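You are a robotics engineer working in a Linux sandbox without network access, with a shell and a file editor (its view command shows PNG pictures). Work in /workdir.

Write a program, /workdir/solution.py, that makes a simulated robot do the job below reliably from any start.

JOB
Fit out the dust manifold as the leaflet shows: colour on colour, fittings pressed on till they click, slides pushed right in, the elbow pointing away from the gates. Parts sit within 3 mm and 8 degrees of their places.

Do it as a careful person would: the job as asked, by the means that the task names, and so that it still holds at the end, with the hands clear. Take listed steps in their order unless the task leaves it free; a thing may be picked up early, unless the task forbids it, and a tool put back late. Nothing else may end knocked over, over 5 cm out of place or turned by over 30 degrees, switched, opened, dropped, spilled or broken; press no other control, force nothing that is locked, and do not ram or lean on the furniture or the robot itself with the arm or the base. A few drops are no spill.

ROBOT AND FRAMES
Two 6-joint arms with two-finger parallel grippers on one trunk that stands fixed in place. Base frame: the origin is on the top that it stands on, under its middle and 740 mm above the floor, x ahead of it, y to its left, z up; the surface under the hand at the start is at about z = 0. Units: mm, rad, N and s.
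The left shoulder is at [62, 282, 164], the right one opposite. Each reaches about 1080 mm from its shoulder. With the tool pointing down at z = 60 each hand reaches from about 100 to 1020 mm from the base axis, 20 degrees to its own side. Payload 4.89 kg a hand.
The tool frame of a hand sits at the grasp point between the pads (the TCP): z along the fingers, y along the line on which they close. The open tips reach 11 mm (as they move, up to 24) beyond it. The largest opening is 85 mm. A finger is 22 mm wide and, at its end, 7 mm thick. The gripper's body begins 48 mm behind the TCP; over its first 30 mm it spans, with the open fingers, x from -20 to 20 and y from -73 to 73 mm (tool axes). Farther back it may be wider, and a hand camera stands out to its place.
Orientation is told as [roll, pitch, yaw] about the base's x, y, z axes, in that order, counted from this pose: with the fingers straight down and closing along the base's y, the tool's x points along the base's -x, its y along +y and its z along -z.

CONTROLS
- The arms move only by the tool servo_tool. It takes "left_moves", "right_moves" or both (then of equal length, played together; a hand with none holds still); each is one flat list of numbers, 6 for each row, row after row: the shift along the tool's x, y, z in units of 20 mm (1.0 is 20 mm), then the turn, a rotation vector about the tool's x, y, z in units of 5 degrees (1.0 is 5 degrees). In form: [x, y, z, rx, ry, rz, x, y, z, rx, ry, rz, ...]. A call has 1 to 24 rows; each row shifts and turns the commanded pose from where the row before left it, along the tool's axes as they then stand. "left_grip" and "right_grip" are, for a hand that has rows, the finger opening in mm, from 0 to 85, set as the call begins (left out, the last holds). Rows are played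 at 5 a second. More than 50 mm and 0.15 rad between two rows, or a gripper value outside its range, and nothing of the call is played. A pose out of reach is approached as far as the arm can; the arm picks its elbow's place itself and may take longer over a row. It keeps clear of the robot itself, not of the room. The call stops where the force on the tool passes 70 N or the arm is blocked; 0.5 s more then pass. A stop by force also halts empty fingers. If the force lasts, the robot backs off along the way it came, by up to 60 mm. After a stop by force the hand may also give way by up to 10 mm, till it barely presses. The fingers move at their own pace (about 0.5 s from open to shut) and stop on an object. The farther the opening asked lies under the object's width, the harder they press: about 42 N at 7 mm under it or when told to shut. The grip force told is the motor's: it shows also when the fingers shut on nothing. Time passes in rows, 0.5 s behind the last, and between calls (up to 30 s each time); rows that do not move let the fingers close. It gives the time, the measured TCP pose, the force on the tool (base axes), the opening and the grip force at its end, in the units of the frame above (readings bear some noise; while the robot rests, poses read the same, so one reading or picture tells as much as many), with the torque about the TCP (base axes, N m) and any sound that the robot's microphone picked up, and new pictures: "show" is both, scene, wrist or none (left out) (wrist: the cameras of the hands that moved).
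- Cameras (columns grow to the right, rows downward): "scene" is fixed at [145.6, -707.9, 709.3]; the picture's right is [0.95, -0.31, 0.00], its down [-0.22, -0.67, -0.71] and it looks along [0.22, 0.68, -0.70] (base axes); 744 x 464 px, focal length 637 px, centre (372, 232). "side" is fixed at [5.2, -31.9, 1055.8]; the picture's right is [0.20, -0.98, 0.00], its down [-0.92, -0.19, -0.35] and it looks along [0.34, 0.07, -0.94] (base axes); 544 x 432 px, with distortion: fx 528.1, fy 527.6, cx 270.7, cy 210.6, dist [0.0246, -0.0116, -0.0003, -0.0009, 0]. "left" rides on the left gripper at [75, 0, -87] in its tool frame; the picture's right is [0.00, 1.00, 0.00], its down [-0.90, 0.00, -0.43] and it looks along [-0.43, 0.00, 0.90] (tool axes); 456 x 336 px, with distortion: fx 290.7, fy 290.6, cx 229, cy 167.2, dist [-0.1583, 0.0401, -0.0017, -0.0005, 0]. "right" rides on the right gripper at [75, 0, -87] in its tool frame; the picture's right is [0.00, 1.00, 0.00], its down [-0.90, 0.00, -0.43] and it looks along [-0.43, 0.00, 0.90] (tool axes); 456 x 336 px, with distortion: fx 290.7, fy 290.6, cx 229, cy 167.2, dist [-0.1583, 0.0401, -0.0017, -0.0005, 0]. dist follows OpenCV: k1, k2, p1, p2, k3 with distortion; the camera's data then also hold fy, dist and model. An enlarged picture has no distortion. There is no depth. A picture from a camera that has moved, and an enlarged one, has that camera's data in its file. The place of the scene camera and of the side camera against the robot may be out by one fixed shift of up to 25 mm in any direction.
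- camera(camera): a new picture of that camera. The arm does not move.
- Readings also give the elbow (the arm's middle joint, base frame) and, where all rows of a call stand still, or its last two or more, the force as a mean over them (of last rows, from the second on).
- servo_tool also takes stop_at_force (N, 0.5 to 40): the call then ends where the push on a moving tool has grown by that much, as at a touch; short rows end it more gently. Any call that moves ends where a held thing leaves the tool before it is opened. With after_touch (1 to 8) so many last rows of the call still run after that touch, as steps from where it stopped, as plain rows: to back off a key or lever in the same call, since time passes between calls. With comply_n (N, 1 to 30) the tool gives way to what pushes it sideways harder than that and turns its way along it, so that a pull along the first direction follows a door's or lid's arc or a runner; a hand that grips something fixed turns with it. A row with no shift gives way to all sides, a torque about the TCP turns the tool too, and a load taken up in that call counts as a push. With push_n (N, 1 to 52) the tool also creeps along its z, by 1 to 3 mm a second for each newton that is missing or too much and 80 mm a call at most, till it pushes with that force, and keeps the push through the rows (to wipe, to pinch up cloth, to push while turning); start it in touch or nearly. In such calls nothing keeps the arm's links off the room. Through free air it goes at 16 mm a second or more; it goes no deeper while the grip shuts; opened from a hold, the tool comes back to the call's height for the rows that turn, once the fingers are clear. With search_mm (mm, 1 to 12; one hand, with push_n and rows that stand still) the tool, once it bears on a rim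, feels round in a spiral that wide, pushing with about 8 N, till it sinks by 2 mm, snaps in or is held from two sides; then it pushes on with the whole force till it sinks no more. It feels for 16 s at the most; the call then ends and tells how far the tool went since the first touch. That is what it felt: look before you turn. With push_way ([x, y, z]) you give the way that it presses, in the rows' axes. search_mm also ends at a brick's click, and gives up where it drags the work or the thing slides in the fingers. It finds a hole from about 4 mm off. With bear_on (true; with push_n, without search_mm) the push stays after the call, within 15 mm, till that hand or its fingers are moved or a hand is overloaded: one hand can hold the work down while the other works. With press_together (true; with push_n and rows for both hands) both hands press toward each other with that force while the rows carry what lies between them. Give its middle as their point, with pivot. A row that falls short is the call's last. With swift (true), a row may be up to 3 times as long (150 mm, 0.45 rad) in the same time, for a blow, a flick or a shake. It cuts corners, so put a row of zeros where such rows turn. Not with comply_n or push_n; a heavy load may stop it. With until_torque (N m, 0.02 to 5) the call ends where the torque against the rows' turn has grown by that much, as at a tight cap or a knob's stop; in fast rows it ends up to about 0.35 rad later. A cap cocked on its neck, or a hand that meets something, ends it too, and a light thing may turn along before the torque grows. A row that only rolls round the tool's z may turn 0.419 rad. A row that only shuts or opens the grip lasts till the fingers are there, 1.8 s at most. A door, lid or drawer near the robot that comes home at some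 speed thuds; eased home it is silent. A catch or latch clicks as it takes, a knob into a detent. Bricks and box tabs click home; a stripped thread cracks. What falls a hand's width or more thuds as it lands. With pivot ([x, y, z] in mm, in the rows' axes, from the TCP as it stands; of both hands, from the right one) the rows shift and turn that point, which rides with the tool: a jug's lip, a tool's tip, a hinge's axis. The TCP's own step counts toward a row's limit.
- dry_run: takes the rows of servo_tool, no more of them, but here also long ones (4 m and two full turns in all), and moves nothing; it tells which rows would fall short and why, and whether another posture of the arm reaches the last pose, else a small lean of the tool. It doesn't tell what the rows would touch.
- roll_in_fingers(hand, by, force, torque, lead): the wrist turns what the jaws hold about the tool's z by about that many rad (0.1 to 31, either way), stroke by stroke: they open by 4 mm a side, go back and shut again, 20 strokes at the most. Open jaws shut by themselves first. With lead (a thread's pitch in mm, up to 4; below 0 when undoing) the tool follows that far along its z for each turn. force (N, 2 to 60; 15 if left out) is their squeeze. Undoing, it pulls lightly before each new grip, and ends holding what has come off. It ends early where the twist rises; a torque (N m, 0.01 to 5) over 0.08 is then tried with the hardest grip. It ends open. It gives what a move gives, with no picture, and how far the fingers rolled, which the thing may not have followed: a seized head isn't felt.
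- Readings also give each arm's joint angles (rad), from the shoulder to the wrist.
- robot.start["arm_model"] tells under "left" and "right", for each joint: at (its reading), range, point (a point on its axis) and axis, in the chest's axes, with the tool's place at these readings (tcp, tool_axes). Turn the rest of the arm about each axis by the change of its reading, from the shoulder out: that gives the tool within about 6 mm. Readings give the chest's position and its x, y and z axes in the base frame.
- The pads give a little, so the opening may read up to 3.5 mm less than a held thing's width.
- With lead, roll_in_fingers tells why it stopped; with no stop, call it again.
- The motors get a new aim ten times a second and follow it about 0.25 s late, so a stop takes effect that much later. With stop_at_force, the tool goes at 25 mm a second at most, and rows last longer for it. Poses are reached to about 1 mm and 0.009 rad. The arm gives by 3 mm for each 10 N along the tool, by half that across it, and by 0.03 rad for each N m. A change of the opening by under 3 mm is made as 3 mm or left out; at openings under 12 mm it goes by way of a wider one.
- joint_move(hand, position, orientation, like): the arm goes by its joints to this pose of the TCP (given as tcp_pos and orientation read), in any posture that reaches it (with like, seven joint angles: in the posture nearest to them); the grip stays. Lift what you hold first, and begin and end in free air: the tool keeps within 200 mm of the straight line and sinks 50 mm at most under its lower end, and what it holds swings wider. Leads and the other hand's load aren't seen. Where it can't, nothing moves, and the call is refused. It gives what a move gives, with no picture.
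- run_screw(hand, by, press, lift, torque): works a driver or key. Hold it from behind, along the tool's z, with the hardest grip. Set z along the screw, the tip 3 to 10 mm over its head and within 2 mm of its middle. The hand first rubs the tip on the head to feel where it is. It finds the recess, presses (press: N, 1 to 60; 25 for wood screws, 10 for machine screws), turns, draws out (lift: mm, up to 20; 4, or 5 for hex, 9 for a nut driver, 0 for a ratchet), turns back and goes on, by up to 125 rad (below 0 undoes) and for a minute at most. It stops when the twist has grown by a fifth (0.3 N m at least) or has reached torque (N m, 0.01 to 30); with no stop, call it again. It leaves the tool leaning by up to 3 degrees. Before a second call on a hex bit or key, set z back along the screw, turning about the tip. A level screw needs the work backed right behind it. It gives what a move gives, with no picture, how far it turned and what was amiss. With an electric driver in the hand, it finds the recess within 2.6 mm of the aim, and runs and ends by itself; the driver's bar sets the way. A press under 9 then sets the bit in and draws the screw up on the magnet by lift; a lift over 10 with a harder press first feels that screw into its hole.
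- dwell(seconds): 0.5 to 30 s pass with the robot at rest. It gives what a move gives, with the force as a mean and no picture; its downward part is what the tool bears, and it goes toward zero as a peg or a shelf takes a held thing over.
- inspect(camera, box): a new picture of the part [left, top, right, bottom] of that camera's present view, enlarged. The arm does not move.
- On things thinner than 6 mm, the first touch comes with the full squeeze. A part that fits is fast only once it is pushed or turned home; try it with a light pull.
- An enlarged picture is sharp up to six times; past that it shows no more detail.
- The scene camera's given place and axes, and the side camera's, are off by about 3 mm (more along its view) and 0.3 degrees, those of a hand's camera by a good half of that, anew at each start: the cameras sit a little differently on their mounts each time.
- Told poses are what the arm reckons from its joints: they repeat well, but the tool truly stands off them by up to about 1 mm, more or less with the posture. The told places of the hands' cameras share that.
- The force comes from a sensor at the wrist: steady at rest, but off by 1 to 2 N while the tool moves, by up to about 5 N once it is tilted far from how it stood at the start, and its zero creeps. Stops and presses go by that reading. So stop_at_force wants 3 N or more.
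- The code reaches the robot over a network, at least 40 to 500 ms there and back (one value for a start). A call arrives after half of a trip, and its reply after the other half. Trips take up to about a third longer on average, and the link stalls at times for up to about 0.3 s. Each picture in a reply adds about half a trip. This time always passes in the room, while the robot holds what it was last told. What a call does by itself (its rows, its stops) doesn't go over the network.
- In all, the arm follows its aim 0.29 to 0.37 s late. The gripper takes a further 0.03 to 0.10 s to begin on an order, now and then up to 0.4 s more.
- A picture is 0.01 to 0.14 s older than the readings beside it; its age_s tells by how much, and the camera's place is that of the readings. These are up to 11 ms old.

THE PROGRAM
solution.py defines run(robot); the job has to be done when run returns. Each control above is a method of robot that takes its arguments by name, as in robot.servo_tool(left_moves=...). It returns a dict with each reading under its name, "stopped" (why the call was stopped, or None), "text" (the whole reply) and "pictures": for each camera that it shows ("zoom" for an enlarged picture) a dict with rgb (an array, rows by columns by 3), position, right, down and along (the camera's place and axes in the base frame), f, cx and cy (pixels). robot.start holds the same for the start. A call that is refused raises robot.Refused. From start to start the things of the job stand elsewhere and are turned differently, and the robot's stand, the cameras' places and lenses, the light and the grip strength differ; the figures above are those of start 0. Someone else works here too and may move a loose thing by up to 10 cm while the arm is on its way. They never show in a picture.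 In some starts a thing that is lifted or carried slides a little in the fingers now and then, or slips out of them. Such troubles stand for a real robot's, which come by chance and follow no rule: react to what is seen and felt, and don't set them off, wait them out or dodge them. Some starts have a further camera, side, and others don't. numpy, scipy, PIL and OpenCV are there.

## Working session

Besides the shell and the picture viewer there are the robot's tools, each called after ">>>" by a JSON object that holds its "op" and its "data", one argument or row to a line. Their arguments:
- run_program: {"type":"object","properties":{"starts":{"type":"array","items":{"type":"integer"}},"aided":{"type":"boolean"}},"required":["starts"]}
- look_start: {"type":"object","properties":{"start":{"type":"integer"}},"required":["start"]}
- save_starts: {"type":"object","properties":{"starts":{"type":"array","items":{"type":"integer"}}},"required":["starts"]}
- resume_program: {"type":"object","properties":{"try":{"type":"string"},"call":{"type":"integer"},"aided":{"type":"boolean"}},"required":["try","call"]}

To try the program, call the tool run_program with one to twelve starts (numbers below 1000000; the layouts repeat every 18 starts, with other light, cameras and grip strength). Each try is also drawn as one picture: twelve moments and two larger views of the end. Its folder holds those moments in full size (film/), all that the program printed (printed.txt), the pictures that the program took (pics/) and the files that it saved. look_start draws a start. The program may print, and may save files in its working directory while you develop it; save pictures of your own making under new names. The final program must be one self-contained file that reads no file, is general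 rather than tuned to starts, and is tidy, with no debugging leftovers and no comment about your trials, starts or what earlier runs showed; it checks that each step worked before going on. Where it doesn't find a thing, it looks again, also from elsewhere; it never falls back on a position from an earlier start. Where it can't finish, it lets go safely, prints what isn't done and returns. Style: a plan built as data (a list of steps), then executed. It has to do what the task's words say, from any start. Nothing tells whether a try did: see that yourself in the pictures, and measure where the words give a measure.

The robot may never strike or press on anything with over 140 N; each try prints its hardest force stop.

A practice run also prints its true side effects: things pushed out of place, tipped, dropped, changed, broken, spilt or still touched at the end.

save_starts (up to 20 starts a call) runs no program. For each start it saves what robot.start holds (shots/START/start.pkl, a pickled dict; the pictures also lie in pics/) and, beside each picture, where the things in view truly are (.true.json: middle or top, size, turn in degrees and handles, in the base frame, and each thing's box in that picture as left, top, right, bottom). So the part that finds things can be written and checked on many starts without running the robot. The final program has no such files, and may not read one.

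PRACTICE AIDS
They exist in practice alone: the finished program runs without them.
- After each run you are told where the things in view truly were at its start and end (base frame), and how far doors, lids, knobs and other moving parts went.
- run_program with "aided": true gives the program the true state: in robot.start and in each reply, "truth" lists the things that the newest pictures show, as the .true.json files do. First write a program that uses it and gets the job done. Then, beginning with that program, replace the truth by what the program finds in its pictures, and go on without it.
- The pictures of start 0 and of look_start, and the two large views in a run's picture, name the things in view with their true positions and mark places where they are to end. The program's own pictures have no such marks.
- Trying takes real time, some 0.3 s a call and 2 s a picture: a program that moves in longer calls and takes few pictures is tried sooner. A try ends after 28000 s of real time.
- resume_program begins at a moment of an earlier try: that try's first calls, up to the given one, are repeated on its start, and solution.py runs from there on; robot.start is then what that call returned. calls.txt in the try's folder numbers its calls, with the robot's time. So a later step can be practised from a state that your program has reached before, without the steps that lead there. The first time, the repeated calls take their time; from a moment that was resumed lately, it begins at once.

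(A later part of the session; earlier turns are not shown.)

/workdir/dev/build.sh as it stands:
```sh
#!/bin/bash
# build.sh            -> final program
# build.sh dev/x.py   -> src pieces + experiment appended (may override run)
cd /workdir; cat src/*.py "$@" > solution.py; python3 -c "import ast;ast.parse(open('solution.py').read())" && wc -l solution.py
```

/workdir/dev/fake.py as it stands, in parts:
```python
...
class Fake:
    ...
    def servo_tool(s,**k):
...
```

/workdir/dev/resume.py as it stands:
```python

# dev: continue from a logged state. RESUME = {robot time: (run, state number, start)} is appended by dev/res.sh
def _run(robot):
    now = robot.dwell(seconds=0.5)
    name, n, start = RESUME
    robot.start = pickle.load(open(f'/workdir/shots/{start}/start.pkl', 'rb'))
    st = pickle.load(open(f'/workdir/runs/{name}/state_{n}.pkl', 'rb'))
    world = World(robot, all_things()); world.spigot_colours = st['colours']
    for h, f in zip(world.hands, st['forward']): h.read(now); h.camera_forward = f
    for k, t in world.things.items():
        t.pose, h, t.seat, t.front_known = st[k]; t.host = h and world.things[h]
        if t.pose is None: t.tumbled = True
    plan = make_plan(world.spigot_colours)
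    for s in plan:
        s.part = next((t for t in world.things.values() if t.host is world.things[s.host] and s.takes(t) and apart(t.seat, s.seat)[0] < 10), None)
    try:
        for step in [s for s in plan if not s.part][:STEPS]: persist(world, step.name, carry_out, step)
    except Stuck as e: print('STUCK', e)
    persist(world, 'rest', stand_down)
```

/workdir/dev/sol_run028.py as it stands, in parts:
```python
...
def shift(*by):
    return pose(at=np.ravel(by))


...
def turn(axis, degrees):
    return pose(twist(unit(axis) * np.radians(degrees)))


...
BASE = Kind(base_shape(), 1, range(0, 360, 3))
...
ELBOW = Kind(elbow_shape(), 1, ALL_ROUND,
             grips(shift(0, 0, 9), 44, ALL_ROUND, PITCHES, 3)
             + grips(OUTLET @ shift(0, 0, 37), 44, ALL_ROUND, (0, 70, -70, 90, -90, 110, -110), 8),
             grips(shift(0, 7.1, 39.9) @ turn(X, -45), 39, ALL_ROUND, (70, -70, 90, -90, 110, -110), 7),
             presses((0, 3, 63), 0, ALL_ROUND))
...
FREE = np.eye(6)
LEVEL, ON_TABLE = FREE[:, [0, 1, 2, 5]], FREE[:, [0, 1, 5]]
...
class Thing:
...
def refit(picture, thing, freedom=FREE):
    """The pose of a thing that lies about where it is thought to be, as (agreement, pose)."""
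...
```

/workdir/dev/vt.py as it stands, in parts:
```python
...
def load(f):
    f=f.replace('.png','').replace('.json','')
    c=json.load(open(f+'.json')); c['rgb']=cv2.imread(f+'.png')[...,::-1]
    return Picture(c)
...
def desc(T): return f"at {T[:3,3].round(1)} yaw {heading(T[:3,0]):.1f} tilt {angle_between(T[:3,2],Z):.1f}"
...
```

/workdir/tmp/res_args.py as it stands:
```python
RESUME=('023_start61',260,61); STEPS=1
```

View /workdir/runs/029_start119/film.png

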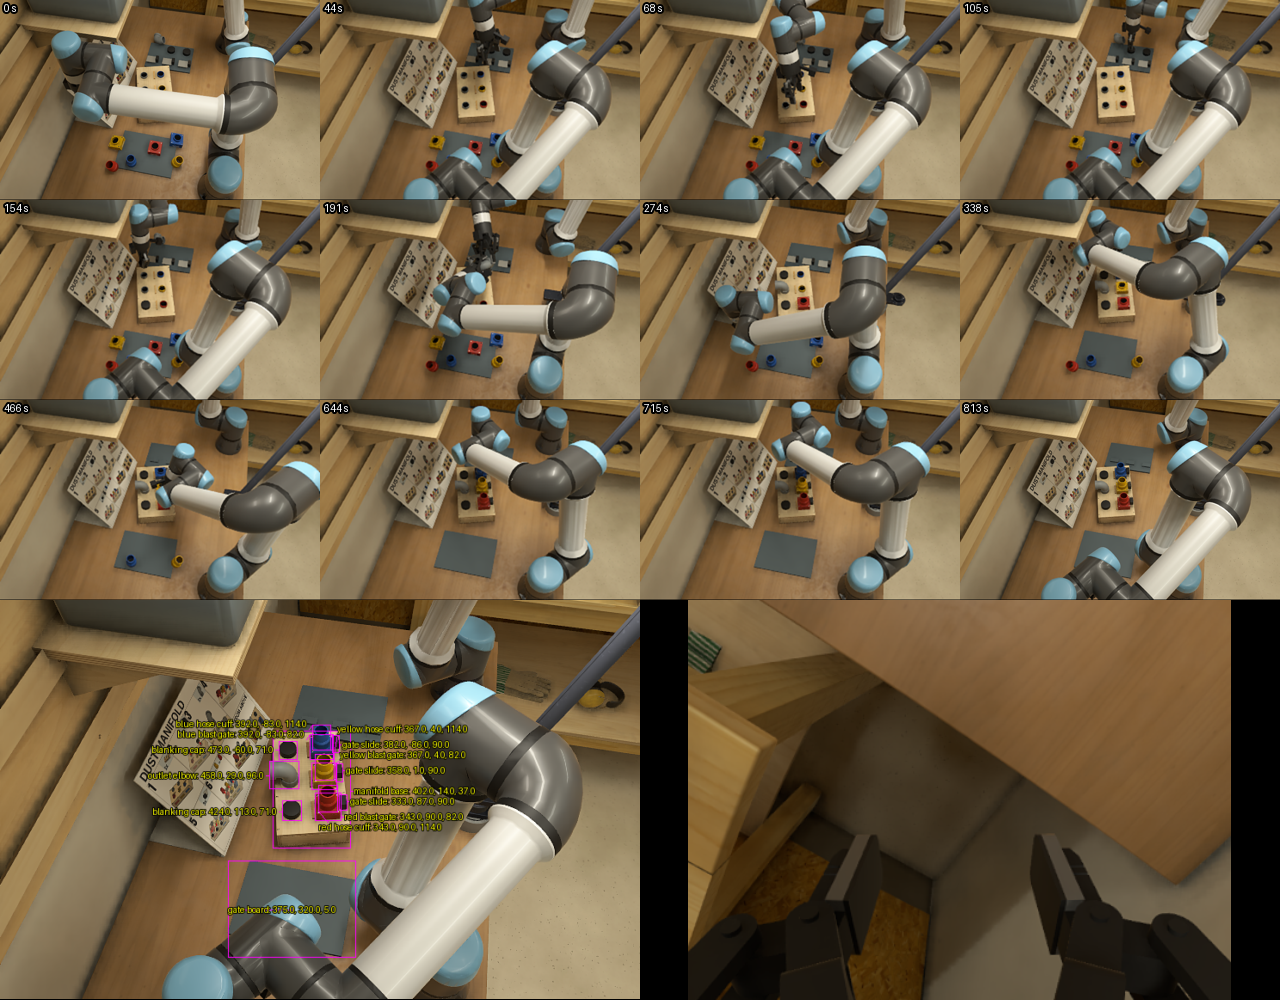

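```bash
cd /workdir; tail -n 105 runs/029_start121/calls.txt | awk '{printf "%s:%s:%s  ", $1,$2,substr($4,1,4)} END{print ""}'; ls runs/029_start121/pics | tail -n 90 | grep png | tr '\n' ' '; cat dev/res.sh; cat tmp/mont.py
```

```text
334:516.9:serv  335:518.5:serv  336:518.6:insp  337:524.0:serv  338:524.2:insp  339:524.5:insp  340:526.3:serv  341:527.9:serv  342:528.0:insp  343:529.5:serv  344:530.5:serv  345:533.5:serv  346:535.3:serv  347:537.1:serv  348:538.9:serv  349:540.5:serv  350:541.8:serv  351:543.4:serv  352:543.5:insp  353:545.1:serv  354:546.3:serv  355:548.1:serv  356:550.8:serv  357:552.6:serv  358:554.4:serv  359:556.0:serv  360:557.8:serv  361:558.0:insp  362:560.5:serv  363:560.6:insp  364:562.7:serv  365:562.8:insp  366:564.7:serv  367:564.8:insp  368:566.5:serv  369:566.7:came  370:567.0:insp  371:568.7:serv  372:568.8:came  373:569.1:insp  374:570.9:serv  375:571.0:came  376:571.3:insp  377:573.9:dwel  378:575.4:serv  379:575.5:came  380:580.5:insp  381:583.4:serv  382:585.0:serv  383:585.1:insp  384:588.0:serv  385:590.4:serv  386:592.2:serv  387:593.8:serv  388:594.0:insp  389:595.9:serv  390:596.0:came  391:596.4:insp  392:597.9:serv  393:599.5:serv  394:599.6:insp  395:600.9:serv  396:601.9:serv  397:604.9:serv  398:617.0:serv  399:618.8:serv  400:620.5:serv  401:622.4:serv  402:624.1:serv  403:625.8:serv  404:627.8:serv  405:629.4:serv  406:629.5:insp  407:631.5:serv  408:632.7:serv  409:634.5:serv  410:637.5:serv  411:639.3:serv  412:641.1:serv  413:642.9:serv  414:644.7:serv  415:646.3:serv  416:648.1:serv  417:648.2:insp  418:650.5:serv  419:650.7:insp  420:652.7:serv  421:652.8:insp  422:654.8:serv  423:654.9:insp  424:658.1:serv  425:658.2:insp  426:660.0:serv  427:660.1:insp  428:662.1:serv  429:662.3:insp  430:664.4:serv  431:664.5:insp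  432:666.5:serv  433:666.7:insp  434:668.7:serv  435:668.8:insp  436:675.2:serv  437:676.4:serv  438:680.0:serv  
324_zoom.png 330_zoom.png 332_zoom.png 333_zoom.png 336_zoom.png 346_zoom.png 356_zoom.png 359_zoom.png 368_zoom.png 372_left.png 373_zoom.png 375_zoom.png 381_zoom.png 383_zoom.png 384_zoom.png 387_zoom.png 398_zoom.png 407_zoom.png 409_zoom.png 411_zoom.png 413_zoom.png 415_left.png 416_zoom.png 418_left.png 419_zoom.png 421_left.png 422_zoom.png 426_left.png 427_zoom.png 430_zoom.png 435_zoom.png 437_left.png 438_zoom.png 441_zoom.png 454_zoom.png 466_zoom.png 468_zoom.png 470_zoom.png 472_zoom.png 474_zoom.png 476_zoom.png 478_zoom.png 480_zoom.png 482_zoom.png 484_zoom.png #!/bin/bash
# res.sh RUN N [STEPS]: build a program that goes on from state N of a logged run (needs shots/START/start.pkl)
cd /workdir; echo "RESUME=('$1',$2,${1##*start}); STEPS=${3:-1}" > tmp/res_args.py; dev/build.sh dev/log.py dev/resume.py tmp/res_args.py
import sys, cv2, numpy as np
def mont(files, out, cols, scale=1.0, labels=None):
    ims=[cv2.imread(f) if isinstance(f,str) else f for f in files]
    ims=[i if i is not None else np.zeros((10,10,3),np.uint8) for i in ims]
    ims=[cv2.resize(i,None,fx=scale,fy=scale,interpolation=cv2.INTER_AREA if scale<1 else cv2.INTER_CUBIC) for i in ims]
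    h=max(i.shape[0] for i in ims); w=max(i.shape[1] for i in ims)
    rows=(len(ims)+cols-1)//cols
    M=np.zeros((rows*h,cols*w,3),np.uint8)
    for k,i in enumerate(ims):
        r,c=divmod(k,cols); M[r*h:r*h+i.shape[0],c*w:c*w+i.shape[1]]=i
        if labels: cv2.putText(M,str(labels[k]),(c*w+4,r*h+18),0,0.6,(0,255,0),2)
    cv2.imwrite(out,M)
if __name__=='__main__':
    out,cols,scale=sys.argv[1],int(sys.argv[2]),float(sys.argv[3])
    fs=sys.argv[4:]
    mont(fs,out,cols,scale,[f.split('/')[-1][:-4] for f in fs])
```

View /workdir/runs/029_start121/film.png

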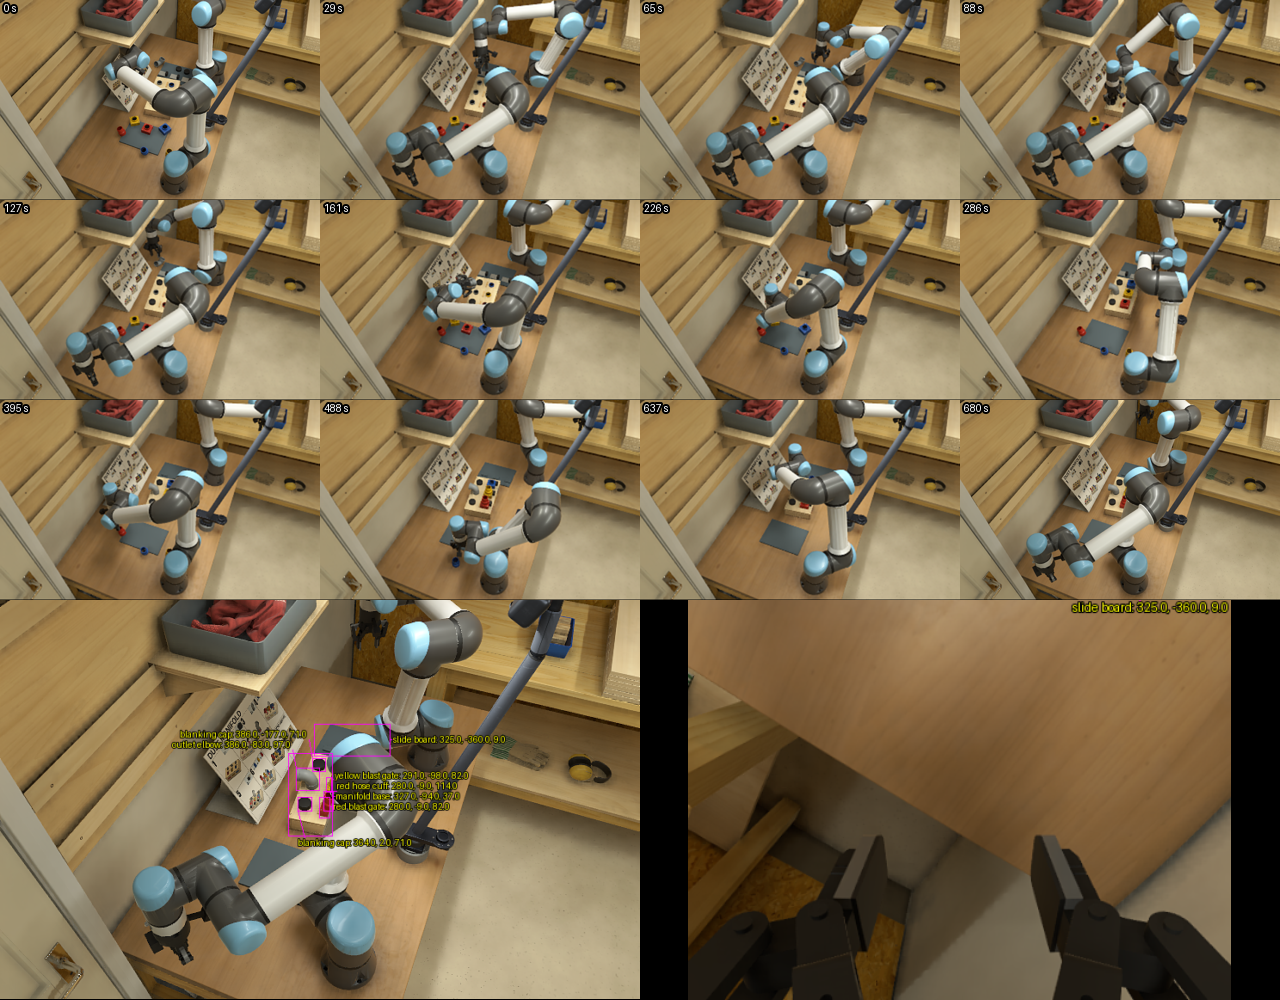

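```bash
cd /workdir; cat dev/resume.py; cat > solution.py <<'EOF'
import numpy as np
def show(r):
    print([l for l in r['text'].splitlines() if l.startswith(('t:','left_tcp','left_ori','left_wrist','left_finger','heard','stopped','left_grip')) or 'search' in l or 'felt' in l])
    for t in r.get('truth', []):
        if 'elbow' in str(t.get('name','')): print({k:v for k,v in t.items() if k!='box'})
def run(robot):
    show(robot.start)
    r = robot.camera(camera='left'); show(r)
    k = dict(left_moves=[0]*30)
    import json
    from scipy.spatial.transform import Rotation
    R = Rotation.from_euler('xyz', robot.start['left_orientation']).as_matrix() @ np.diag([-1,1,-1])
    way = (np.array([0,0,-1.]) @ R).tolist()
    show(robot.servo_tool(left_moves=[0]*66, push_n=8., push_way=way, show='wrist'))
    r = robot.servo_tool(left_moves=[0]*30, push_n=10., push_way=way, search_mm=4, show='wrist'); show(r); print(r['text'][-400:])
    for f in (16,22,28,34):
        show(robot.servo_tool(left_moves=[0]*30, push_n=float(f), push_way=way, show='wrist'))
    show(robot.servo_tool(left_moves=[0]*24, push_n=2., push_way=way, show='wrist'))
    show(robot.servo_tool(left_moves=[0]*6, left_grip=57, show='wrist'))
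EOF
python3 tmp/mont.py tmp/m.png 4 0.7 runs/029_start121/pics/{413,416,419,422,427,430,435,438,441,454,466}_zoom.png
```

```text
# dev: continue from a logged state. RESUME = {robot time: (run, state number, start)} is appended by dev/res.sh
def _run(robot):
    now = robot.dwell(seconds=0.5)
    name, n, start = RESUME
    robot.start = pickle.load(open(f'/workdir/shots/{start}/start.pkl', 'rb'))
    st = pickle.load(open(f'/workdir/runs/{name}/state_{n}.pkl', 'rb'))
    world = World(robot, all_things()); world.spigot_colours = st['colours']
    for h, f in zip(world.hands, st['forward']): h.read(now); h.camera_forward = f
    for k, t in world.things.items():
        t.pose, h, t.seat, t.front_known = st[k]; t.host = h and world.things[h]
        if t.pose is None: t.tumbled = True
    plan = make_plan(world.spigot_colours)
    for s in plan:
        s.part = next((t for t in world.things.values() if t.host is world.things[s.host] and s.takes(t) and apart(t.seat, s.seat)[0] < 10), None)
    try:
        for step in [s for s in plan if not s.part][:STEPS]: persist(world, step.name, carry_out, step)
    except Stuck as e: print('STUCK', e)
    persist(world, 'rest', stand_down)
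```

View /workdir/tmp/m.png

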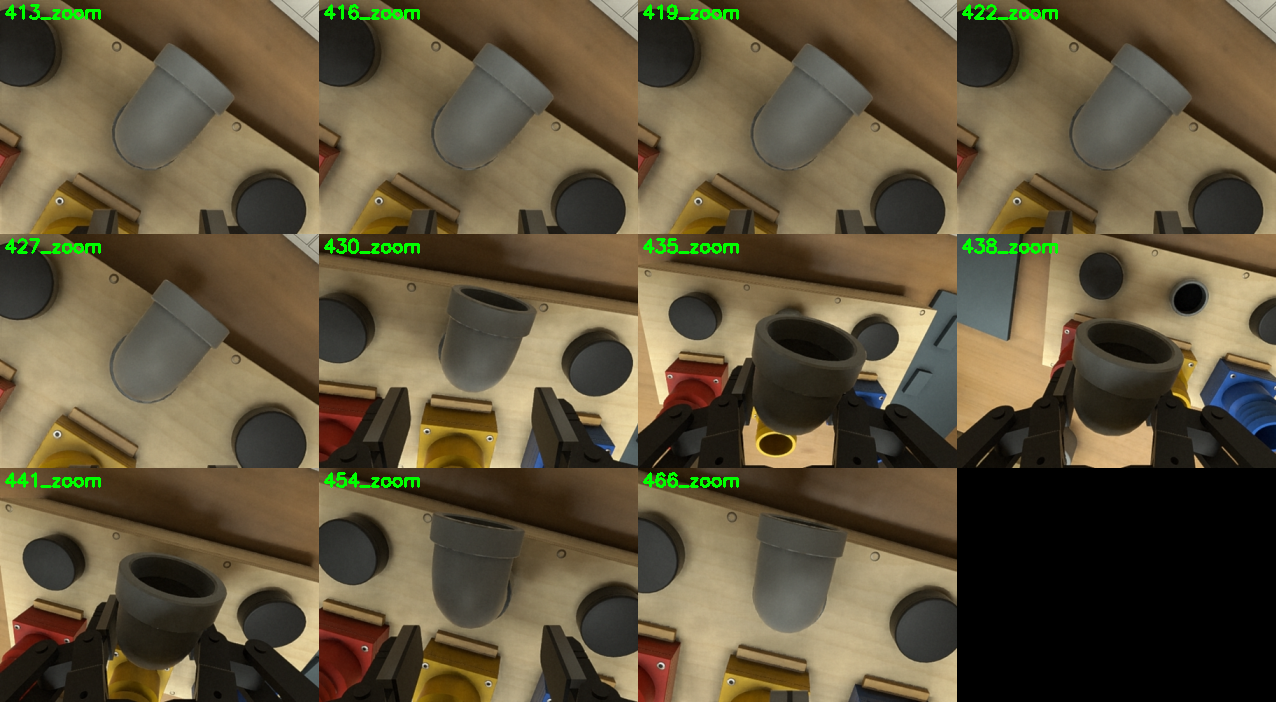

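>>> {"op": "resume_program", "data": {
  "try": "029_start121",
  "call": 396,
  "aided": true
}}

```text
start 121: the program ran to its end; ended at 628 s after 9 calls; force stops 0; side effects: none; picture: runs/030_start121/film.png
truly, at the start (base frame, mm): manifold base middle [327.0, -94.0, 37.0], turned -83.0 degrees; gate slide middle [237.0, -315.0, 29.0], turned -90.0 degrees; gate slide middle [325.0, -315.0, 29.0], turned -90.0 degrees; gate slide middle [413.0, -315.0, 29.0], turned -90.0 degrees; red blast gate middle [325.0, 175.0, 29.0], turned -90.0 degrees; red hose cuff middle [462.0, 252.0, 31.0], turned 120.0 degrees; yellow blast gate middle [422.0, 149.0, 29.0], turned -55.0 degrees; yellow hose cuff middle [141.0, 283.0, 25.0], turned -36.0 degrees; blue blast gate middle [224.0, 136.0, 29.0], turned -29.0 degrees; blue hose cuff middle [278.0, 324.0, 30.0], turned 89.0 degrees; outlet elbow middle [484.0, -415.0, 23.0], turned -25.0 degrees; blanking cap middle [260.0, -398.0, 18.0], turned -94.0 degrees; blanking cap middle [325.0, -405.0, 18.0], turned -90.0 degrees; leaflet middle [598.0, -119.0, 133.0], turned -88.0 degrees; gate board middle [325.0, 220.0, 5.0], turned -90.0 degrees; slide board middle [325.0, -360.0, 9.0], turned -90.0 degrees
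truly, at the end (base frame, mm): manifold base middle [327.0, -94.0, 37.0], turned -83.0 degrees; gate slide middle [270.0, -10.0, 90.0], turned -83.0 degrees; gate slide middle [281.0, -100.0, 90.0], turned -83.0 degrees; gate slide middle [293.0, -189.0, 90.0], turned -83.0 degrees; red blast gate middle [280.0, -9.0, 82.0], turned -83.0 degrees; red hose cuff middle [280.0, -9.0, 114.0], turned 81.0 degrees; yellow blast gate middle [291.0, -98.0, 82.0], turned -83.0 degrees; yellow hose cuff middle [291.0, -98.0, 114.0], turned -103.0 degrees; blue blast gate middle [303.0, -187.0, 82.0], turned -83.0 degrees; blue hose cuff middle [303.0, -187.0, 114.0], turned -33.0 degrees; outlet elbow middle [386.0, -83.0, 97.0], turned -79.0 degrees; blanking cap middle [386.0, -177.0, 71.0], turned -133.0 degrees; blanking cap middle [364.0, 2.0, 71.0], turned -62.0 degrees; leaflet middle [598.0, -119.0, 133.0], turned -88.0 degrees; slide board middle [325.0, -360.0, 9.0], turned -90.0 degrees; gate board middle [325.0, 220.0, 5.0], turned -90.0 degrees
the measured one']
{'name': 'outlet elbow', 'centre': [385.0, -90.0, 99.0], 'size': [44.0, 64.0, 68.0], 'yaw': -82.0, 'tilt': 8, 'foot_top_z': [62.0, 136.0]}
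 1.574, 0.003]
right_elbow: [159.9, -358.2, 572.1]
left joints allow a turn about the tool's z of: [1.047, -4.887]
the left tool went since the first touch: [0.7, -5.7, -11.7]
chest position: [-0.1, -0.0, 163.9]
chest axes: [[1.0, 0.0, 0.0], [0.0, 1.0, 0.0], [0.0, 0.0, 1.0]]
stopped in row 5 (left hand): it sank and bears again, or is held from two sides; the commanded pose is now the measured one
['t: 618.9', 'left_tcp_pos: [373.7, -92.0, 94.7]', 'left_orientation: [-0.143, 0.04, -2.793]', 'left_wrist_force: [-2.3, 3.0, 14.7]', 'left_finger_gap: 43.2', 'left_grip_force: 32.8']
{'name': 'outlet elbow', 'centre': [385.0, -90.0, 99.0], 'size': [44.0, 64.0, 68.0], 'yaw': -82.0, 'tilt': 8, 'foot_top_z': [62.0, 136.0]}
['t: 620.7', 'left_tcp_pos: [373.9, -92.0, 93.7]', 'left_orientation: [-0.141, 0.042, -2.793]', 'left_wrist_force: [-3.3, 5.7, 19.6]', 'left_finger_gap: 43.5', 'left_grip_force: 33.1']
{'name': 'outlet elbow', 'centre': [385.0, -90.0, 98.0], 'size': [44.0, 64.0, 68.0], 'yaw': -82.0, 'tilt': 7, 'foot_top_z': [62.0, 135.0]}
['t: 622.6', 'left_tcp_pos: [374.0, -91.2, 91.4]', 'left_orientation: [-0.143, 0.046, -2.792]', 'left_wrist_force: [-4.3, 10.6, 25.9]', 'left_finger_gap: 44.0', 'left_grip_force: 32.1']
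{'name': 'outlet elbow', 'centre': [385.0, -88.0, 97.0], 'size': [44.0, 64.0, 68.0], 'yaw': -82.0, 'tilt': 4, 'foot_top_z': [62.0, 132.0]}
['t: 624.5', 'left_tcp_pos: [374.0, -91.1, 87.6]', 'left_orientation: [-0.133, 0.044, -2.791]', 'left_wrist_force: [-5.7, 14.5, 35.1]', 'left_finger_gap: 44.0', 'left_grip_force: 32.8']
{'name': 'outlet elbow', 'centre': [385.0, -88.0, 97.0], 'size': [44.0, 64.0, 68.0], 'yaw': -82.0, 'tilt': 3, 'foot_top_z': [62.0, 132.0]}
['t: 626.1', 'left_tcp_pos: [374.0, -91.3, 88.9]', 'left_orientation: [-0.148, 0.04, -2.792]', 'left_wrist_force: [-1.3, 3.2, 3.5]', 'left_finger_gap: 44.0', 'left_grip_force: 32.5']
{'name': 'outlet elbow', 'centre': [386.0, -89.0, 98.0], 'size': [44.0, 64.0, 68.0], 'yaw': -82.0, 'tilt': 5, 'foot_top_z': [62.0, 134.0]}
['t: 628.2', 'left_tcp_pos: [374.0, -91.1, 89.1]', 'left_orientation: [-0.148, 0.04, -2.792]', 'left_wrist_force: [-0.1, -0.7, 1.7]', 'left_finger_gap: 56.7', 'left_grip_force: 0.0']
{'name': 'outlet elbow', 'centre': [386.0, -83.0, 97.0], 'size': [44.0, 64.0, 68.0], 'yaw': -79.0, 'tilt': 6, 'foot_top_z': [60.0, 135.0]}
```

```bash
cd /workdir; cut -c1-260 runs/030_start121/printed.txt | head -12; cat dev/p2.py; cat dev/vt.py; cat runs/029_start121/pics/413_zoom.json | head -c 600
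```

```text
['t: 601.9', 'left_tcp_pos: [373.1, -86.1, 107.2]', 'left_orientation: [-0.159, 0.042, -2.798]', 'left_wrist_force: [1.0, -0.8, 1.7]', 'left_finger_gap: 43.2', 'left_grip_force: 32.5']
{'name': 'outlet elbow', 'centre': [384.0, -85.0, 111.0], 'size': [44.0, 64.0, 68.0], 'yaw': -82.0, 'tilt': 9, 'foot_top_z': [74.0, 148.0]}
[]
{'name': 'outlet elbow', 'centre': [384.0, -85.0, 111.0], 'size': [44.0, 64.0, 68.0], 'yaw': -82.0, 'tilt': 9, 'foot_top_z': [74.0, 148.0]}
['t: 605.3', 'left_tcp_pos: [373.0, -86.1, 107.1]', 'left_orientation: [-0.157, 0.042, -2.798]', 'left_wrist_force: [0.0, 0.6, 6.2]', 'left_finger_gap: 43.2', 'left_grip_force: 33.2']
{'name': 'outlet elbow', 'centre': [384.0, -85.0, 111.0], 'size': [44.0, 64.0, 68.0], 'yaw': -82.0, 'tilt': 9, 'foot_top_z': [74.0, 148.0]}
['t: 617.0', 'left_tcp_pos: [373.8, -92.0, 95.2]', 'left_orientation: [-0.147, 0.04, -2.793]', 'left_wrist_force: [-0.3, -1.2, 3.6]', 'left_finger_gap: 43.2', 'left_grip_force: 32.3', 'stopped in row 5 (left hand): it sank and bears again, or is held from two 
{'name': 'outlet elbow', 'centre': [385.0, -90.0, 99.0], 'size': [44.0, 64.0, 68.0], 'yaw': -82.0, 'tilt': 8, 'foot_top_z': [62.0, 136.0]}
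 1.574, 0.003]
right_elbow: [159.9, -358.2, 572.1]
left joints allow a turn about the tool's z of: [1.047, -4.887]
the left tool went since the first touch: [0.7, -5.7, -11.7]
import sys; sys.path.insert(0,'dev')
from h1 import *
for r in sorted(sum([glob.glob(f'runs/{p}_*') for p in sys.argv[1:]],[])):
    L=open(r+'/log.txt').read().split('\n'); step=None
    for i,l in enumerate(L):
        if l.startswith('== STEP'): step=l[8:]
        if step=='elbow' and ': 11, push_n' in l:
            side='left' if 'left_moves' in l else 'right'
            pre=[x for x in L[i-14:i] if 'refit: elbow' in x]; post=[x for x in L[i:i+12] if 'refit: elbow' in x][0]
            T,gap=tool_pose(L,i-1,side); P=parse(pre[-1])[2]; G=inverse(P)@T
            base=parse([x for x in L[:i] if 'refit: base' in x][-1])[2]
            Fs=[re.search(r'push_n: (\S+),',x)[1] for x in L[i:i+7] if 'push_n' in x]
            print(r[5:],side,'pitch %.0f spin %.0f'%(tilt_of(T@TOOL_DOWN),heading(G[:3,0])),'lean',np.round(-G[:2,2],2),'in hand',[x.split()[-2] for x in pre],'yaw err %.1f'%((heading(parse(post)[2][:3,0])-heading(base[:3,0])+180)%360-180),Fs[-2])
import json,glob,sys,os,pickle,time
exec(''.join(open(f).read() for f in sorted(glob.glob('/workdir/src/*.py'))))
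def load(f):
    f=f.replace('.png','').replace('.json','')
    c=json.load(open(f+'.json')); c['rgb']=cv2.imread(f+'.png')[...,::-1]
    return Picture(c)
def dataset():
    out={}
    for f in sorted(glob.glob('/workdir/runs/00[89]_*/data.pkl')):
        out[int(f.split('start')[1].split('/')[0])]=pickle.load(open(f,'rb'))
    return dict(sorted(out.items()))
def pic(e):
    p=Picture(e['shot']); p.mark_robot(*e['body']); return p
def draw(pic,items,s=2,col=(0,255,0)):
    im=cv2.resize(np.clip(pic.rgb[...,::-1],0,255).astype(np.uint8),None,fx=s,fy=s,interpolation=cv2.INTER_CUBIC)
    for shape,T in items:
        l,t=pic.outline(shape,T)
        for u in pic.project(apply(T,l))[0]:
            u=((u+.5)*s-.5); cv2.circle(im,(int(u[0]*16),int(u[1]*16)),int(12*min(s,1.5)),col,-1,cv2.LINE_AA,4)
    return im
sys.path.insert(0,'/workdir/tmp')
from mont import mont
def heading(v): return np.degrees(np.arctan2(v[1], v[0]))
def desc(T): return f"at {T[:3,3].round(1)} yaw {heading(T[:3,0]):.1f} tilt {angle_between(T[:3,2],Z):.1f}"
def rect(pic,T,xr,yr,s=4,grid=10):
    xs=np.arange(xr[0],xr[1],1/s)+.5/s; ys=np.arange(yr[1],yr[0],-1/s)-.5/s
    G=np.stack([*np.meshgrid(xs,ys),np.zeros((len(ys),len(xs)))],-1)
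    im=np.ascontiguousarray(np.clip(sample(pic.rgb,pic.project(apply(T,G))[0]),0,255)[...,::-1].astype(np.uint8))
    for x in range(int(np.ceil(xr[0]/grid))*grid,xr[1],grid):
        for y in range(int(np.ceil(yr[0]/grid))*grid,yr[1],grid):
            cv2.circle(im,(int((x-xr[0])*s),int((yr[1]-y)*s)),2 if x==0 or y==0 else 1,(0,255,0),-1)
    return im
import re
def logged(run):
    """yield (picture file, line index, lines) for each picture of a logged run"""
    files=[f for f in sorted(glob.glob(f'/workdir/runs/{run}/pics/*.png'),key=lambda f:int(os.path.basename(f).split('_')[0])) if '/000_' not in f]
    L=open(f'/workdir/runs/{run}/log.txt').read().split('\n'); out=[]
    for i,l in enumerate(L):
        m=re.search(r' pic(\d+) ',l)
        if m: out.append((files[int(m[1])-1],i,L))
    return out
def parse(l):
    m=re.search(r': (.*?) (-?\d\.\d\d) \[(.*?)\] yaw (\S+) tilt (\S+)',l)
    return m[1],float(m[2]),shift(*map(float,m[3].split()))@turn(Z,float(m[4]))
def restore(run,n,layout=0):
    """World as it was at state_n.pkl, on a kinematic fake robot"""
    from fake import Fake
    st=pickle.load(open(f'/workdir/runs/{run}/state_{n}.pkl','rb'))
    w=World(Fake(layout),all_things()); w.spigot_colours=st['colours']
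    for name,t in w.things.items():
        t.pose,h,t.seat,t.front_known=st[name]; t.host=h and w.things[h]
    for h in w.hands: h.joints=h.rests[0].copy(); h.pose=h.arm.chain(h.joints)[0][0]
    return w,make_plan(w.spigot_colours)
{"position": [395.2, -77.9, 326.4], "right": [0.6434, -0.7655, 0.0037], "down": [-0.7529, -0.6318, 0.1843], "along": [-0.1388, -0.1214, -0.9828], "f": 589.7, "cx": 229.9, "cy": 246.5, "age_s": 0.025}
```

```bash
cd /workdir; export OMP_NUM_THREADS=1 OPENBLAS_NUM_THREADS=1; grep -oh "heard: [^]]*" runs/0{19,23,27}*/log.txt | sort | uniq -c; cat dev/h1.py; python3 dev/p2.py 019 023 027
```

```text
      6 heard: pop
      1 heard: pop, "stopped in row 6 (left hand): the force on the tool changed by as much as was asked; the commanded pose now lies on the rows line, as far along as the tool got"
    258 heard: snap
      1 heard: snap, stopped in row 5 (left hand): it sank and bears again, or is held from two sides; the commanded pose is now the measured one
      9 heard: snap, stops so far: 1, the hardest at 70 N
import sys; sys.path.insert(0,'dev')
from vt import *
def tool_pose(L,i,side):
    for l in L[i::-1]:
        m=re.search(side+r'_moves.*?-> \[(.*?)\] \[(.*?)\].* gap (\S+)',l)
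        if m: return pose(Rotation.from_euler('xyz',eval(m[2])).as_matrix(),eval(m[1]))@TOOL_DOWN,float(m[3])
def inhand(runs,name):
    out=[]
    for run in runs:
        fw={m[1]:float(m[2]) for m in re.finditer(r'calibrate: (\w+) (\S+)',open(f'runs/{run}/log.txt').read())}
        for f,i,L in logged(run):
            if 'refit: '+name in L[i+1]:
                side='left' if "'left'" in L[i] else 'right'
                T,gap=tool_pose(L,i,side); n,s,P=parse(L[i+1])
                if np.linalg.norm(P[:3,3]-T[:3,3])<45 and 20<gap<60 and P[2,3]>60 and T[2,3]>100 and (name!='slide' or gap<30):
                    c=json.load(open(f.replace('.png','.json'))); c['rgb']=cv2.imread(f)[...,::-1]
                    p=Picture(c,fw.get(side,0)); b=gripper_balls(gap); p.mark_robot(apply(T,b[:,:3]),b[:,3])
                    out.append(dict(run=run,n=int(re.search(r'#(\d+)',L[i])[1]),p=p,tool=T,P=P,s=s,line=L[i+1]))
    return out
if __name__=='__main__':
    D=inhand(['016_start15','016_start4'],'slide'); ims=[]
    for d in D:
        if (d['run'][-2:],d['n']) in (('15',264),('15',267)) or (d['run'][-1]=='4' and len(ims)<4 and ('tilt 4.6' in d['line'] or 'tilt 3.2' in d['line'])):
            T=fit(d['p'],SLIDE.shape,d['P'],(3,2,1.4,1,.7,.5)); print(d['run'],d['n'],desc(T),agreement(d['p'],SLIDE.shape,T))
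            ims.append(cv2.resize(draw(d['p'],[(SLIDE.shape,T)],3),(820,604))[:,140:-140])
    cv2.imwrite('tmp/a.png',np.vstack([np.hstack(ims[k:k+2]) for k in (0,2)]))
019_start19 left pitch 2 spin -91 lean [-0.01 -0.03] in hand ['1.8deg', '2.2deg', '0.2deg'] yaw err -0.7 16.1
019_start22 left pitch 2 spin -92 lean [-0.   -0.03] in hand ['0.9deg', '0.7deg', '1.3deg'] yaw err -0.3 16.7
019_start29 left pitch 2 spin -108 lean [-0.03 -0.03] in hand ['2.4deg', '0.4deg', '1.1deg'] yaw err -2.6 22.6
019_start30 right pitch 31 spin -52 lean [ 0.28 -0.43] in hand ['4.5deg', '3.2deg', '1.4deg'] yaw err -7.6 21.4
019_start30 right pitch 1 spin -77 lean [-0.   -0.01] in hand ['0.3deg', '0.6deg', '1.1deg'] yaw err -1.4 22.4
019_start31 left pitch 32 spin -54 lean [ 0.32 -0.43] in hand ['6.1deg', '3.5deg', '0.1deg'] yaw err -7.9 20.9
019_start31 left pitch 6 spin -91 lean [ 0.   -0.11] in hand ['7.2deg', '0.2deg', '0.5deg'] yaw err 0.3 21.9
019_start32 left pitch 2 spin -102 lean [-0.01 -0.03] in hand ['1.2deg', '1.0deg', '1.1deg'] yaw err 1.2 22.2
019_start33 left pitch 17 spin -59 lean [ 0.19 -0.22] in hand ['2.8deg', '3.8deg', '2.3deg'] yaw err 0.6 15.9
019_start34 left pitch 1 spin -90 lean [-0.   -0.03] in hand ['0.9deg', '1.7deg', '0.7deg'] yaw err 0.2 22.5
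019_start35 left pitch 2 spin -108 lean [-0.03 -0.01] in hand ['1.6deg', '1.7deg', '2.4deg'] yaw err -1.5 22.3
019_start43 left pitch 1 spin -91 lean [-0.01 -0.01] in hand ['1.0deg', '1.1deg', '0.1deg'] yaw err -0.7 21.1
023_start28 left pitch 2 spin -91 lean [-0.03 -0.02] in hand ['1.5deg', '2.3deg', '1.5deg'] yaw err -1.1 22.9
023_start38 left pitch 0 spin -90 lean [-0.01 -0.  ] in hand ['1.9deg', '1.2deg', '0.3deg'] yaw err 0.0 22.0
023_start47 left pitch 1 spin -90 lean [-0.   -0.01] in hand ['0.7deg', '0.8deg', '0.2deg'] yaw err -0.2 16.9
023_start48 right pitch 29 spin -54 lean [ 0.3  -0.38] in hand ['4.4deg', '3.2deg', '1.3deg'] yaw err -5.7 22.7
023_start48 right pitch 2 spin -73 lean [ 0.03 -0.03] in hand ['1.7deg', '1.3deg', '1.6deg'] yaw err 1.5 16.3
023_start49 left pitch 32 spin -52 lean [ 0.34 -0.41] in hand ['3.4deg', '5.9deg', '1.1deg'] yaw err -5.9 17.7
023_start49 left pitch 3 spin -90 lean [ 0.   -0.05] in hand ['3.5deg', '0.9deg', '0.5deg'] yaw err 0.0 22.1
023_start52 left pitch 1 spin -90 lean [ 0.01 -0.01] in hand ['1.4deg', '0.7deg', '0.4deg'] yaw err 0.4 21.8
023_start53 left pitch 1 spin -107 lean [-0.01  0.01] in hand ['1.1deg', '1.5deg', '1.9deg'] yaw err -1.3 21.7
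023_start61 left pitch 1 spin -90 lean [-0.   -0.02] in hand ['1.0deg', '1.0deg', '0.2deg'] yaw err -0.2 22.8
027_start36 left pitch 2 spin -91 lean [-0.   -0.03] in hand ['2.2deg', '0.9deg', '0.4deg'] yaw err -0.8 21.8
027_start37 left pitch 1 spin -107 lean [-0.01 -0.01] in hand ['1.3deg', '2.8deg', '2.6deg'] yaw err -0.7 16.5
027_start39 left pitch 2 spin -90 lean [ 0.   -0.03] in hand ['0.6deg', '1.1deg', '0.2deg'] yaw err -0.2 21.0
027_start40 left pitch 1 spin -92 lean [-0.01 -0.02] in hand ['0.5deg', '1.0deg', '1.8deg'] yaw err -0.7 22.2
027_start41 left pitch 16 spin -61 lean [ 0.17 -0.21] in hand ['3.0deg', '0.5deg', '0.6deg'] yaw err -0.6 21.9
027_start42 left pitch 0 spin -103 lean [-0.    0.01] in hand ['1.1deg', '3.4deg', '0.4deg'] yaw err 0.3 22.5
027_start44 left pitch 2 spin -75 lean [ 0.02 -0.02] in hand ['2.6deg', '2.2deg', '0.3deg'] yaw err 0.7 23.4
027_start45 right pitch 3 spin -89 lean [-0.01 -0.04] in hand ['0.6deg', '2.3deg', '0.7deg'] yaw err 0.4 23.1
027_start46 left pitch 0 spin -91 lean [ 0.01 -0.01] in hand ['0.4deg', '1.0deg', '1.1deg'] yaw err -0.3 23.1
027_start50 left pitch 2 spin -107 lean [-0.03 -0.02] in hand ['2.6deg', '1.6deg', '1.7deg'] yaw err -1.1 21.4
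027_start65 left pitch 30 spin -123 lean [-0.27 -0.42] in hand ['5.6deg', '1.5deg', '4.3deg'] yaw err 7.5 22.9
027_start65 left pitch 3 spin -105 lean [-0.01 -0.06] in hand ['4.3deg', '1.3deg', '0.8deg'] yaw err -0.8 16.7
027_start79 left pitch 3 spin -89 lean [ 0.01 -0.06] in hand ['3.4deg', '1.3deg', '0.2deg'] yaw err 0.2 21.8
```

```bash
cd /workdir; export OMP_NUM_THREADS=1 OPENBLAS_NUM_THREADS=1; for r in 019_start30 019_start31 023_start48 023_start49 027_start65; do echo == $r; awk '/== STEP elbow/{c++} c>=1 && c<=2' runs/$r/log.txt | awk '/== STEP (red|blue|yellow) gate/{exit} /choose_grasp|plan_meeting|^elbow/' | cut -c1-150; done; cat > dev/e9.py <<'EOF'
import sys; sys.path.insert(0,'dev')
from vt import *
d='runs/029_start121/pics/'
B=shift(327,-94,0)@turn(Z,-83)
for n in (413,416,419,422,427,430,454,466):
    p=load(d+f'{n}_zoom'); t=Thing('e',ELBOW,'grey',pose=B@shift(0,48,62))
    b=Thing('b',BASE,'any',pose=B); sb,Tb=refit(p,b,LEVEL)
    s,T=refit(p,t,LEVEL); s2,T2=refit(p,t,FREE)
    print(n,'base %.2f'%sb,desc(Tb),'| level %.2f'%s,desc(T),'| free %.2f'%s2,desc(T2))
import glob
fs=sorted(glob.glob(d+'*_zoom.png')); print([f[-12:-9] for f in fs][:60])
EOF
python3 dev/e9.py
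```

```text
== 019_start30
 > choose_grasp: elbow right pitch 30 w 44 cost 2489 [ -3.3 -12.3  31. ] yaw -105.0 tilt 150.0 (0.6s)
elbow: the elbow is not where it was
 > choose_grasp: elbow right pitch 30 w 44 cost 2088 [ 9. -9. 31.] yaw -45.0 tilt 150.0 (0.6s)
 > choose_grasp: elbow right pitch 30 w 44 cost 1880 [ 9. -9. 31.] yaw -45.0 tilt 150.0 (0.6s)
elbow: the elbow is not in its place
== 019_start31
 > plan_meeting: none (0.2s)
 > plan_meeting: none (0.2s)
 > plan_meeting: [340.   0. 260.] yaw -29.3 tilt 91.1 pitch 30 (0.2s)
 > choose_grasp: elbow right pitch 110 w 44 cost 1230 [ 7.3 12.6  3.7] yaw -120.0 tilt 70.0 (1.2s)
 > plan_meeting: none (0.2s)
 > plan_meeting: [340.   0. 260.] yaw -29.3 tilt 91.1 pitch 30 (0.2s)
 > choose_grasp: elbow right pitch 110 w 44 cost 697 [ 7.3 12.6  3.7] yaw -120.0 tilt 70.0 (1.0s)
 > plan_meeting: [340.   0. 260.] yaw -29.3 tilt 91.1 pitch 30 (0.2s)
elbow: the elbow is not in its place
 > choose_grasp: elbow left pitch 0 w 44 cost 695 [ 0.   0.  28.5] yaw -90.0 tilt 180.0 (0.7s)
 > choose_grasp: elbow left pitch 0 w 44 cost 371 [ 0.   0.  28.5] yaw -90.0 tilt 180.0 (0.7s)
== 023_start48
 > choose_grasp: elbow right pitch 0 w 44 cost 2156 [ 0.   0.  28.5] yaw 75.0 tilt 180.0 (0.6s)
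 > choose_grasp: elbow right pitch 15 w 44 cost 1303 [-2.9 -5.  30.6] yaw 60.0 tilt 165.0 (0.6s)
elbow: the fingers did not close on the elbow
 > choose_grasp: elbow right pitch 15 w 44 cost 2236 [-2.9 -5.  30.6] yaw -120.0 tilt 165.0 (0.6s)
elbow: the elbow is not where it was
== 023_start49
 > plan_meeting: none (0.1s)
 > plan_meeting: [340.   0. 260.] yaw -29.3 tilt 91.1 pitch 30 (0.1s)
 > choose_grasp: elbow right pitch 110 w 44 cost 1258 [ 7.3 12.6  3.7] yaw -120.0 tilt 70.0 (0.8s)
 > plan_meeting: none (0.1s)
 > plan_meeting: [340.   0. 260.] yaw -29.3 tilt 91.1 pitch 30 (0.2s)
 > choose_grasp: elbow right pitch 110 w 44 cost 697 [ 7.3 12.6  3.7] yaw -120.0 tilt 70.0 (0.9s)
 > plan_meeting: [340.   0. 260.] yaw -29.3 tilt 91.1 pitch 30 (0.1s)
elbow: the elbow is not in its place
 > choose_grasp: elbow left pitch 0 w 44 cost 692 [ 0.   0.  28.5] yaw -90.0 tilt 180.0 (0.5s)
 > choose_grasp: elbow left pitch 0 w 44 cost 380 [ 0.   0.  28.5] yaw -90.0 tilt 180.0 (0.6s)
== 027_start65
 > plan_meeting: [340.   0. 260.] yaw -47.2 tilt 71.6 pitch 0 (0.1s)
 > choose_grasp: elbow right pitch 110 w 44 cost 1574 [14.6 -0.   3.7] yaw 180.0 tilt 70.0 (0.5s)
 > plan_meeting: [340.   0. 260.] yaw -47.2 tilt 71.6 pitch 0 (0.1s)
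 > choose_grasp: elbow right pitch 110 w 44 cost 788 [14.6 -0.   3.7] yaw 180.0 tilt 70.0 (0.5s)
 > plan_meeting: [340.   0. 260.] yaw -47.2 tilt 71.6 pitch 0 (0.1s)
elbow: the elbow slipped out of the fingers
 > plan_meeting: [340.   0. 260.] yaw -67.2 tilt 98.8 pitch 30 (0.1s)
 > choose_grasp: elbow right pitch 90 w 44 cost 793 [  4. -15.   9.] yaw -75.0 tilt 90.0 (0.5s)
 > plan_meeting: [340.   0. 260.] yaw -67.2 tilt 98.8 pitch 30 (0.1s)
 > choose_grasp: elbow right pitch 90 w 44 cost 535 [  4. -15.   9.] yaw -75.0 tilt 90.0 (0.5s)
 > plan_meeting: [340.   0. 260.] yaw -67.2 tilt 98.8 pitch 30 (0.1s)
elbow: the elbow is not in its place
413 base 0.23 at [ 3.265e+02 -9.290e+01  2.000e-01] yaw -83.0 tilt 0.0 | level 0.58 at [374.  -87.6  63.1] yaw -88.4 tilt 0.0 | free 0.58 at [377.  -88.1  65.2] yaw -88.4 tilt 3.0
416 base 0.22 at [ 3.265e+02 -9.300e+01  2.000e-01] yaw -83.0 tilt 0.0 | level 0.61 at [374.1 -87.7  63.3] yaw -88.4 tilt 0.0 | free 0.63 at [374.5 -87.8  64.2] yaw -88.7 tilt 0.6
419 base 0.22 at [ 3.264e+02 -9.270e+01  3.000e-01] yaw -83.0 tilt 0.0 | level 0.60 at [373.9 -87.5  63.3] yaw -88.4 tilt 0.0 | free 0.62 at [374.3 -87.7  64. ] yaw -88.7 tilt 0.6
422 base 0.23 at [ 3.264e+02 -9.290e+01  2.000e-01] yaw -83.0 tilt 0.0 | level 0.60 at [373.9 -87.5  63.1] yaw -88.5 tilt 0.0 | free 0.61 at [374.4 -87.6  63.9] yaw -88.7 tilt 0.6
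427 base 0.20 at [ 3.265e+02 -9.390e+01  3.000e-01] yaw -83.0 tilt 0.0 | level 0.61 at [373.8 -87.7  63. ] yaw -88.4 tilt 0.0 | free 0.67 at [374.5 -87.8  65. ] yaw -88.7 tilt 0.7
430 base 0.29 at [326.4 -93.5  -0.7] yaw -83.0 tilt 0.0 | level 0.65 at [374.5 -87.4  63.2] yaw -89.2 tilt 0.0 | free 0.71 at [373.7 -88.3  63.9] yaw -89.5 tilt 1.7
454 base 0.27 at [326.5 -94.6  -0.5] yaw -82.9 tilt 0.0 | level 0.45 at [380.6 -84.7  72.5] yaw -80.4 tilt 0.0 | free 0.68 at [372.7 -86.8  66.7] yaw -78.9 tilt 6.8
466 base 0.29 at [326.3 -93.5  -1.1] yaw -82.9 tilt 0.0 | level 0.51 at [378.  -83.6  62.5] yaw -79.3 tilt 0.0 | free 0.67 at [372.6 -87.6  65.4] yaw -79.5 tilt 7.1
['022', '023', '024', '025', '026', '028', '029', '030', '032', '033', '037', '038', '039', '041', '042', '043', '048', '054', '058', '061', '070', '073', '075', '082', '085', '089', '098', '101', '107', '110', '113', '120', '125', '128', '139', '141', '145', '150', '154', '157', '167', '169', '175', '178', '181', '191', '193', '199', '202', '205', '215', '221', '226', '228', '229', '232', '246', '248', '253', '255']
```

```bash
cd /workdir; for r in 027_start65 019_start31 023_start49; do awk '/== STEP elbow/{c=1} c&&/: 11, push_n/{print FILENAME, substr($0,1,60); exit}' runs/$r/log.txt; done; cat > solution.py <<'EOF'
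import numpy as np
from scipy.spatial.transform import Rotation
def show(tag, r):
    e=[t for t in r.get('truth', []) if 'elbow' in t['name']]; b=[t for t in r.get('truth', []) if 'base' in t['name']]
    print(tag, r.get('left_tcp_pos'), r.get('left_wrist_force'), r.get('left_torque'), [l for l in r['text'].splitlines() if l.startswith('heard')], [(t['centre'],t['yaw'],t.get('tilt')) for t in e+b])
def run(robot):
    show('start', robot.start)
    R = Rotation.from_euler('xyz', robot.start['left_orientation']).as_matrix() @ np.diag([-1,1,-1])
    way = (np.array([0,0,-1.]) @ R).tolist()
    show('0', robot.servo_tool(left_moves=[0]*6, show='both'))
    show('8', robot.servo_tool(left_moves=[0]*66, push_n=8., push_way=way, show='both'))
    for f in (16,22,28,34):
        r = robot.servo_tool(left_moves=[0]*30, push_n=float(f), push_way=way, show='both'); show(f, r)
        if 'snap' in r['text']: break
    r = robot.servo_tool(left_moves=[0]*24, push_n=2., push_way=way, show='both'); show('2', r)
    e=[t for t in r['truth'] if 'elbow' in t['name']][0]; b=[t for t in r['truth'] if 'base' in t['name']][0]
    a=np.radians(b['yaw']); c=np.array(b['centre'])+48*np.array([-np.sin(a),np.cos(a),0]); c[2]=72
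    piv=((c-r['left_tcp_pos'])@R).tolist()
    err=e['yaw']-b['yaw']
    row=[0,0,0]+(np.array([0,0,-err/5/4])@R).tolist()
    show('twist', robot.servo_tool(left_moves=row*4, pivot=piv, show='both'))
    show('open', robot.servo_tool(left_moves=[0]*6, left_grip=57, show='both'))
EOF
```

```text
runs/027_start65/log.txt    #143 t243.2 {left_moves: 11, push_n: 8.9, push_way: [0.5,
runs/019_start31/log.txt    #109 t218.6 {left_moves: 11, push_n: 6.9, push_way: [0.53
runs/023_start49/log.txt    #118 t226.2 {left_moves: 11, push_n: 9.7, push_way: [0.53
```

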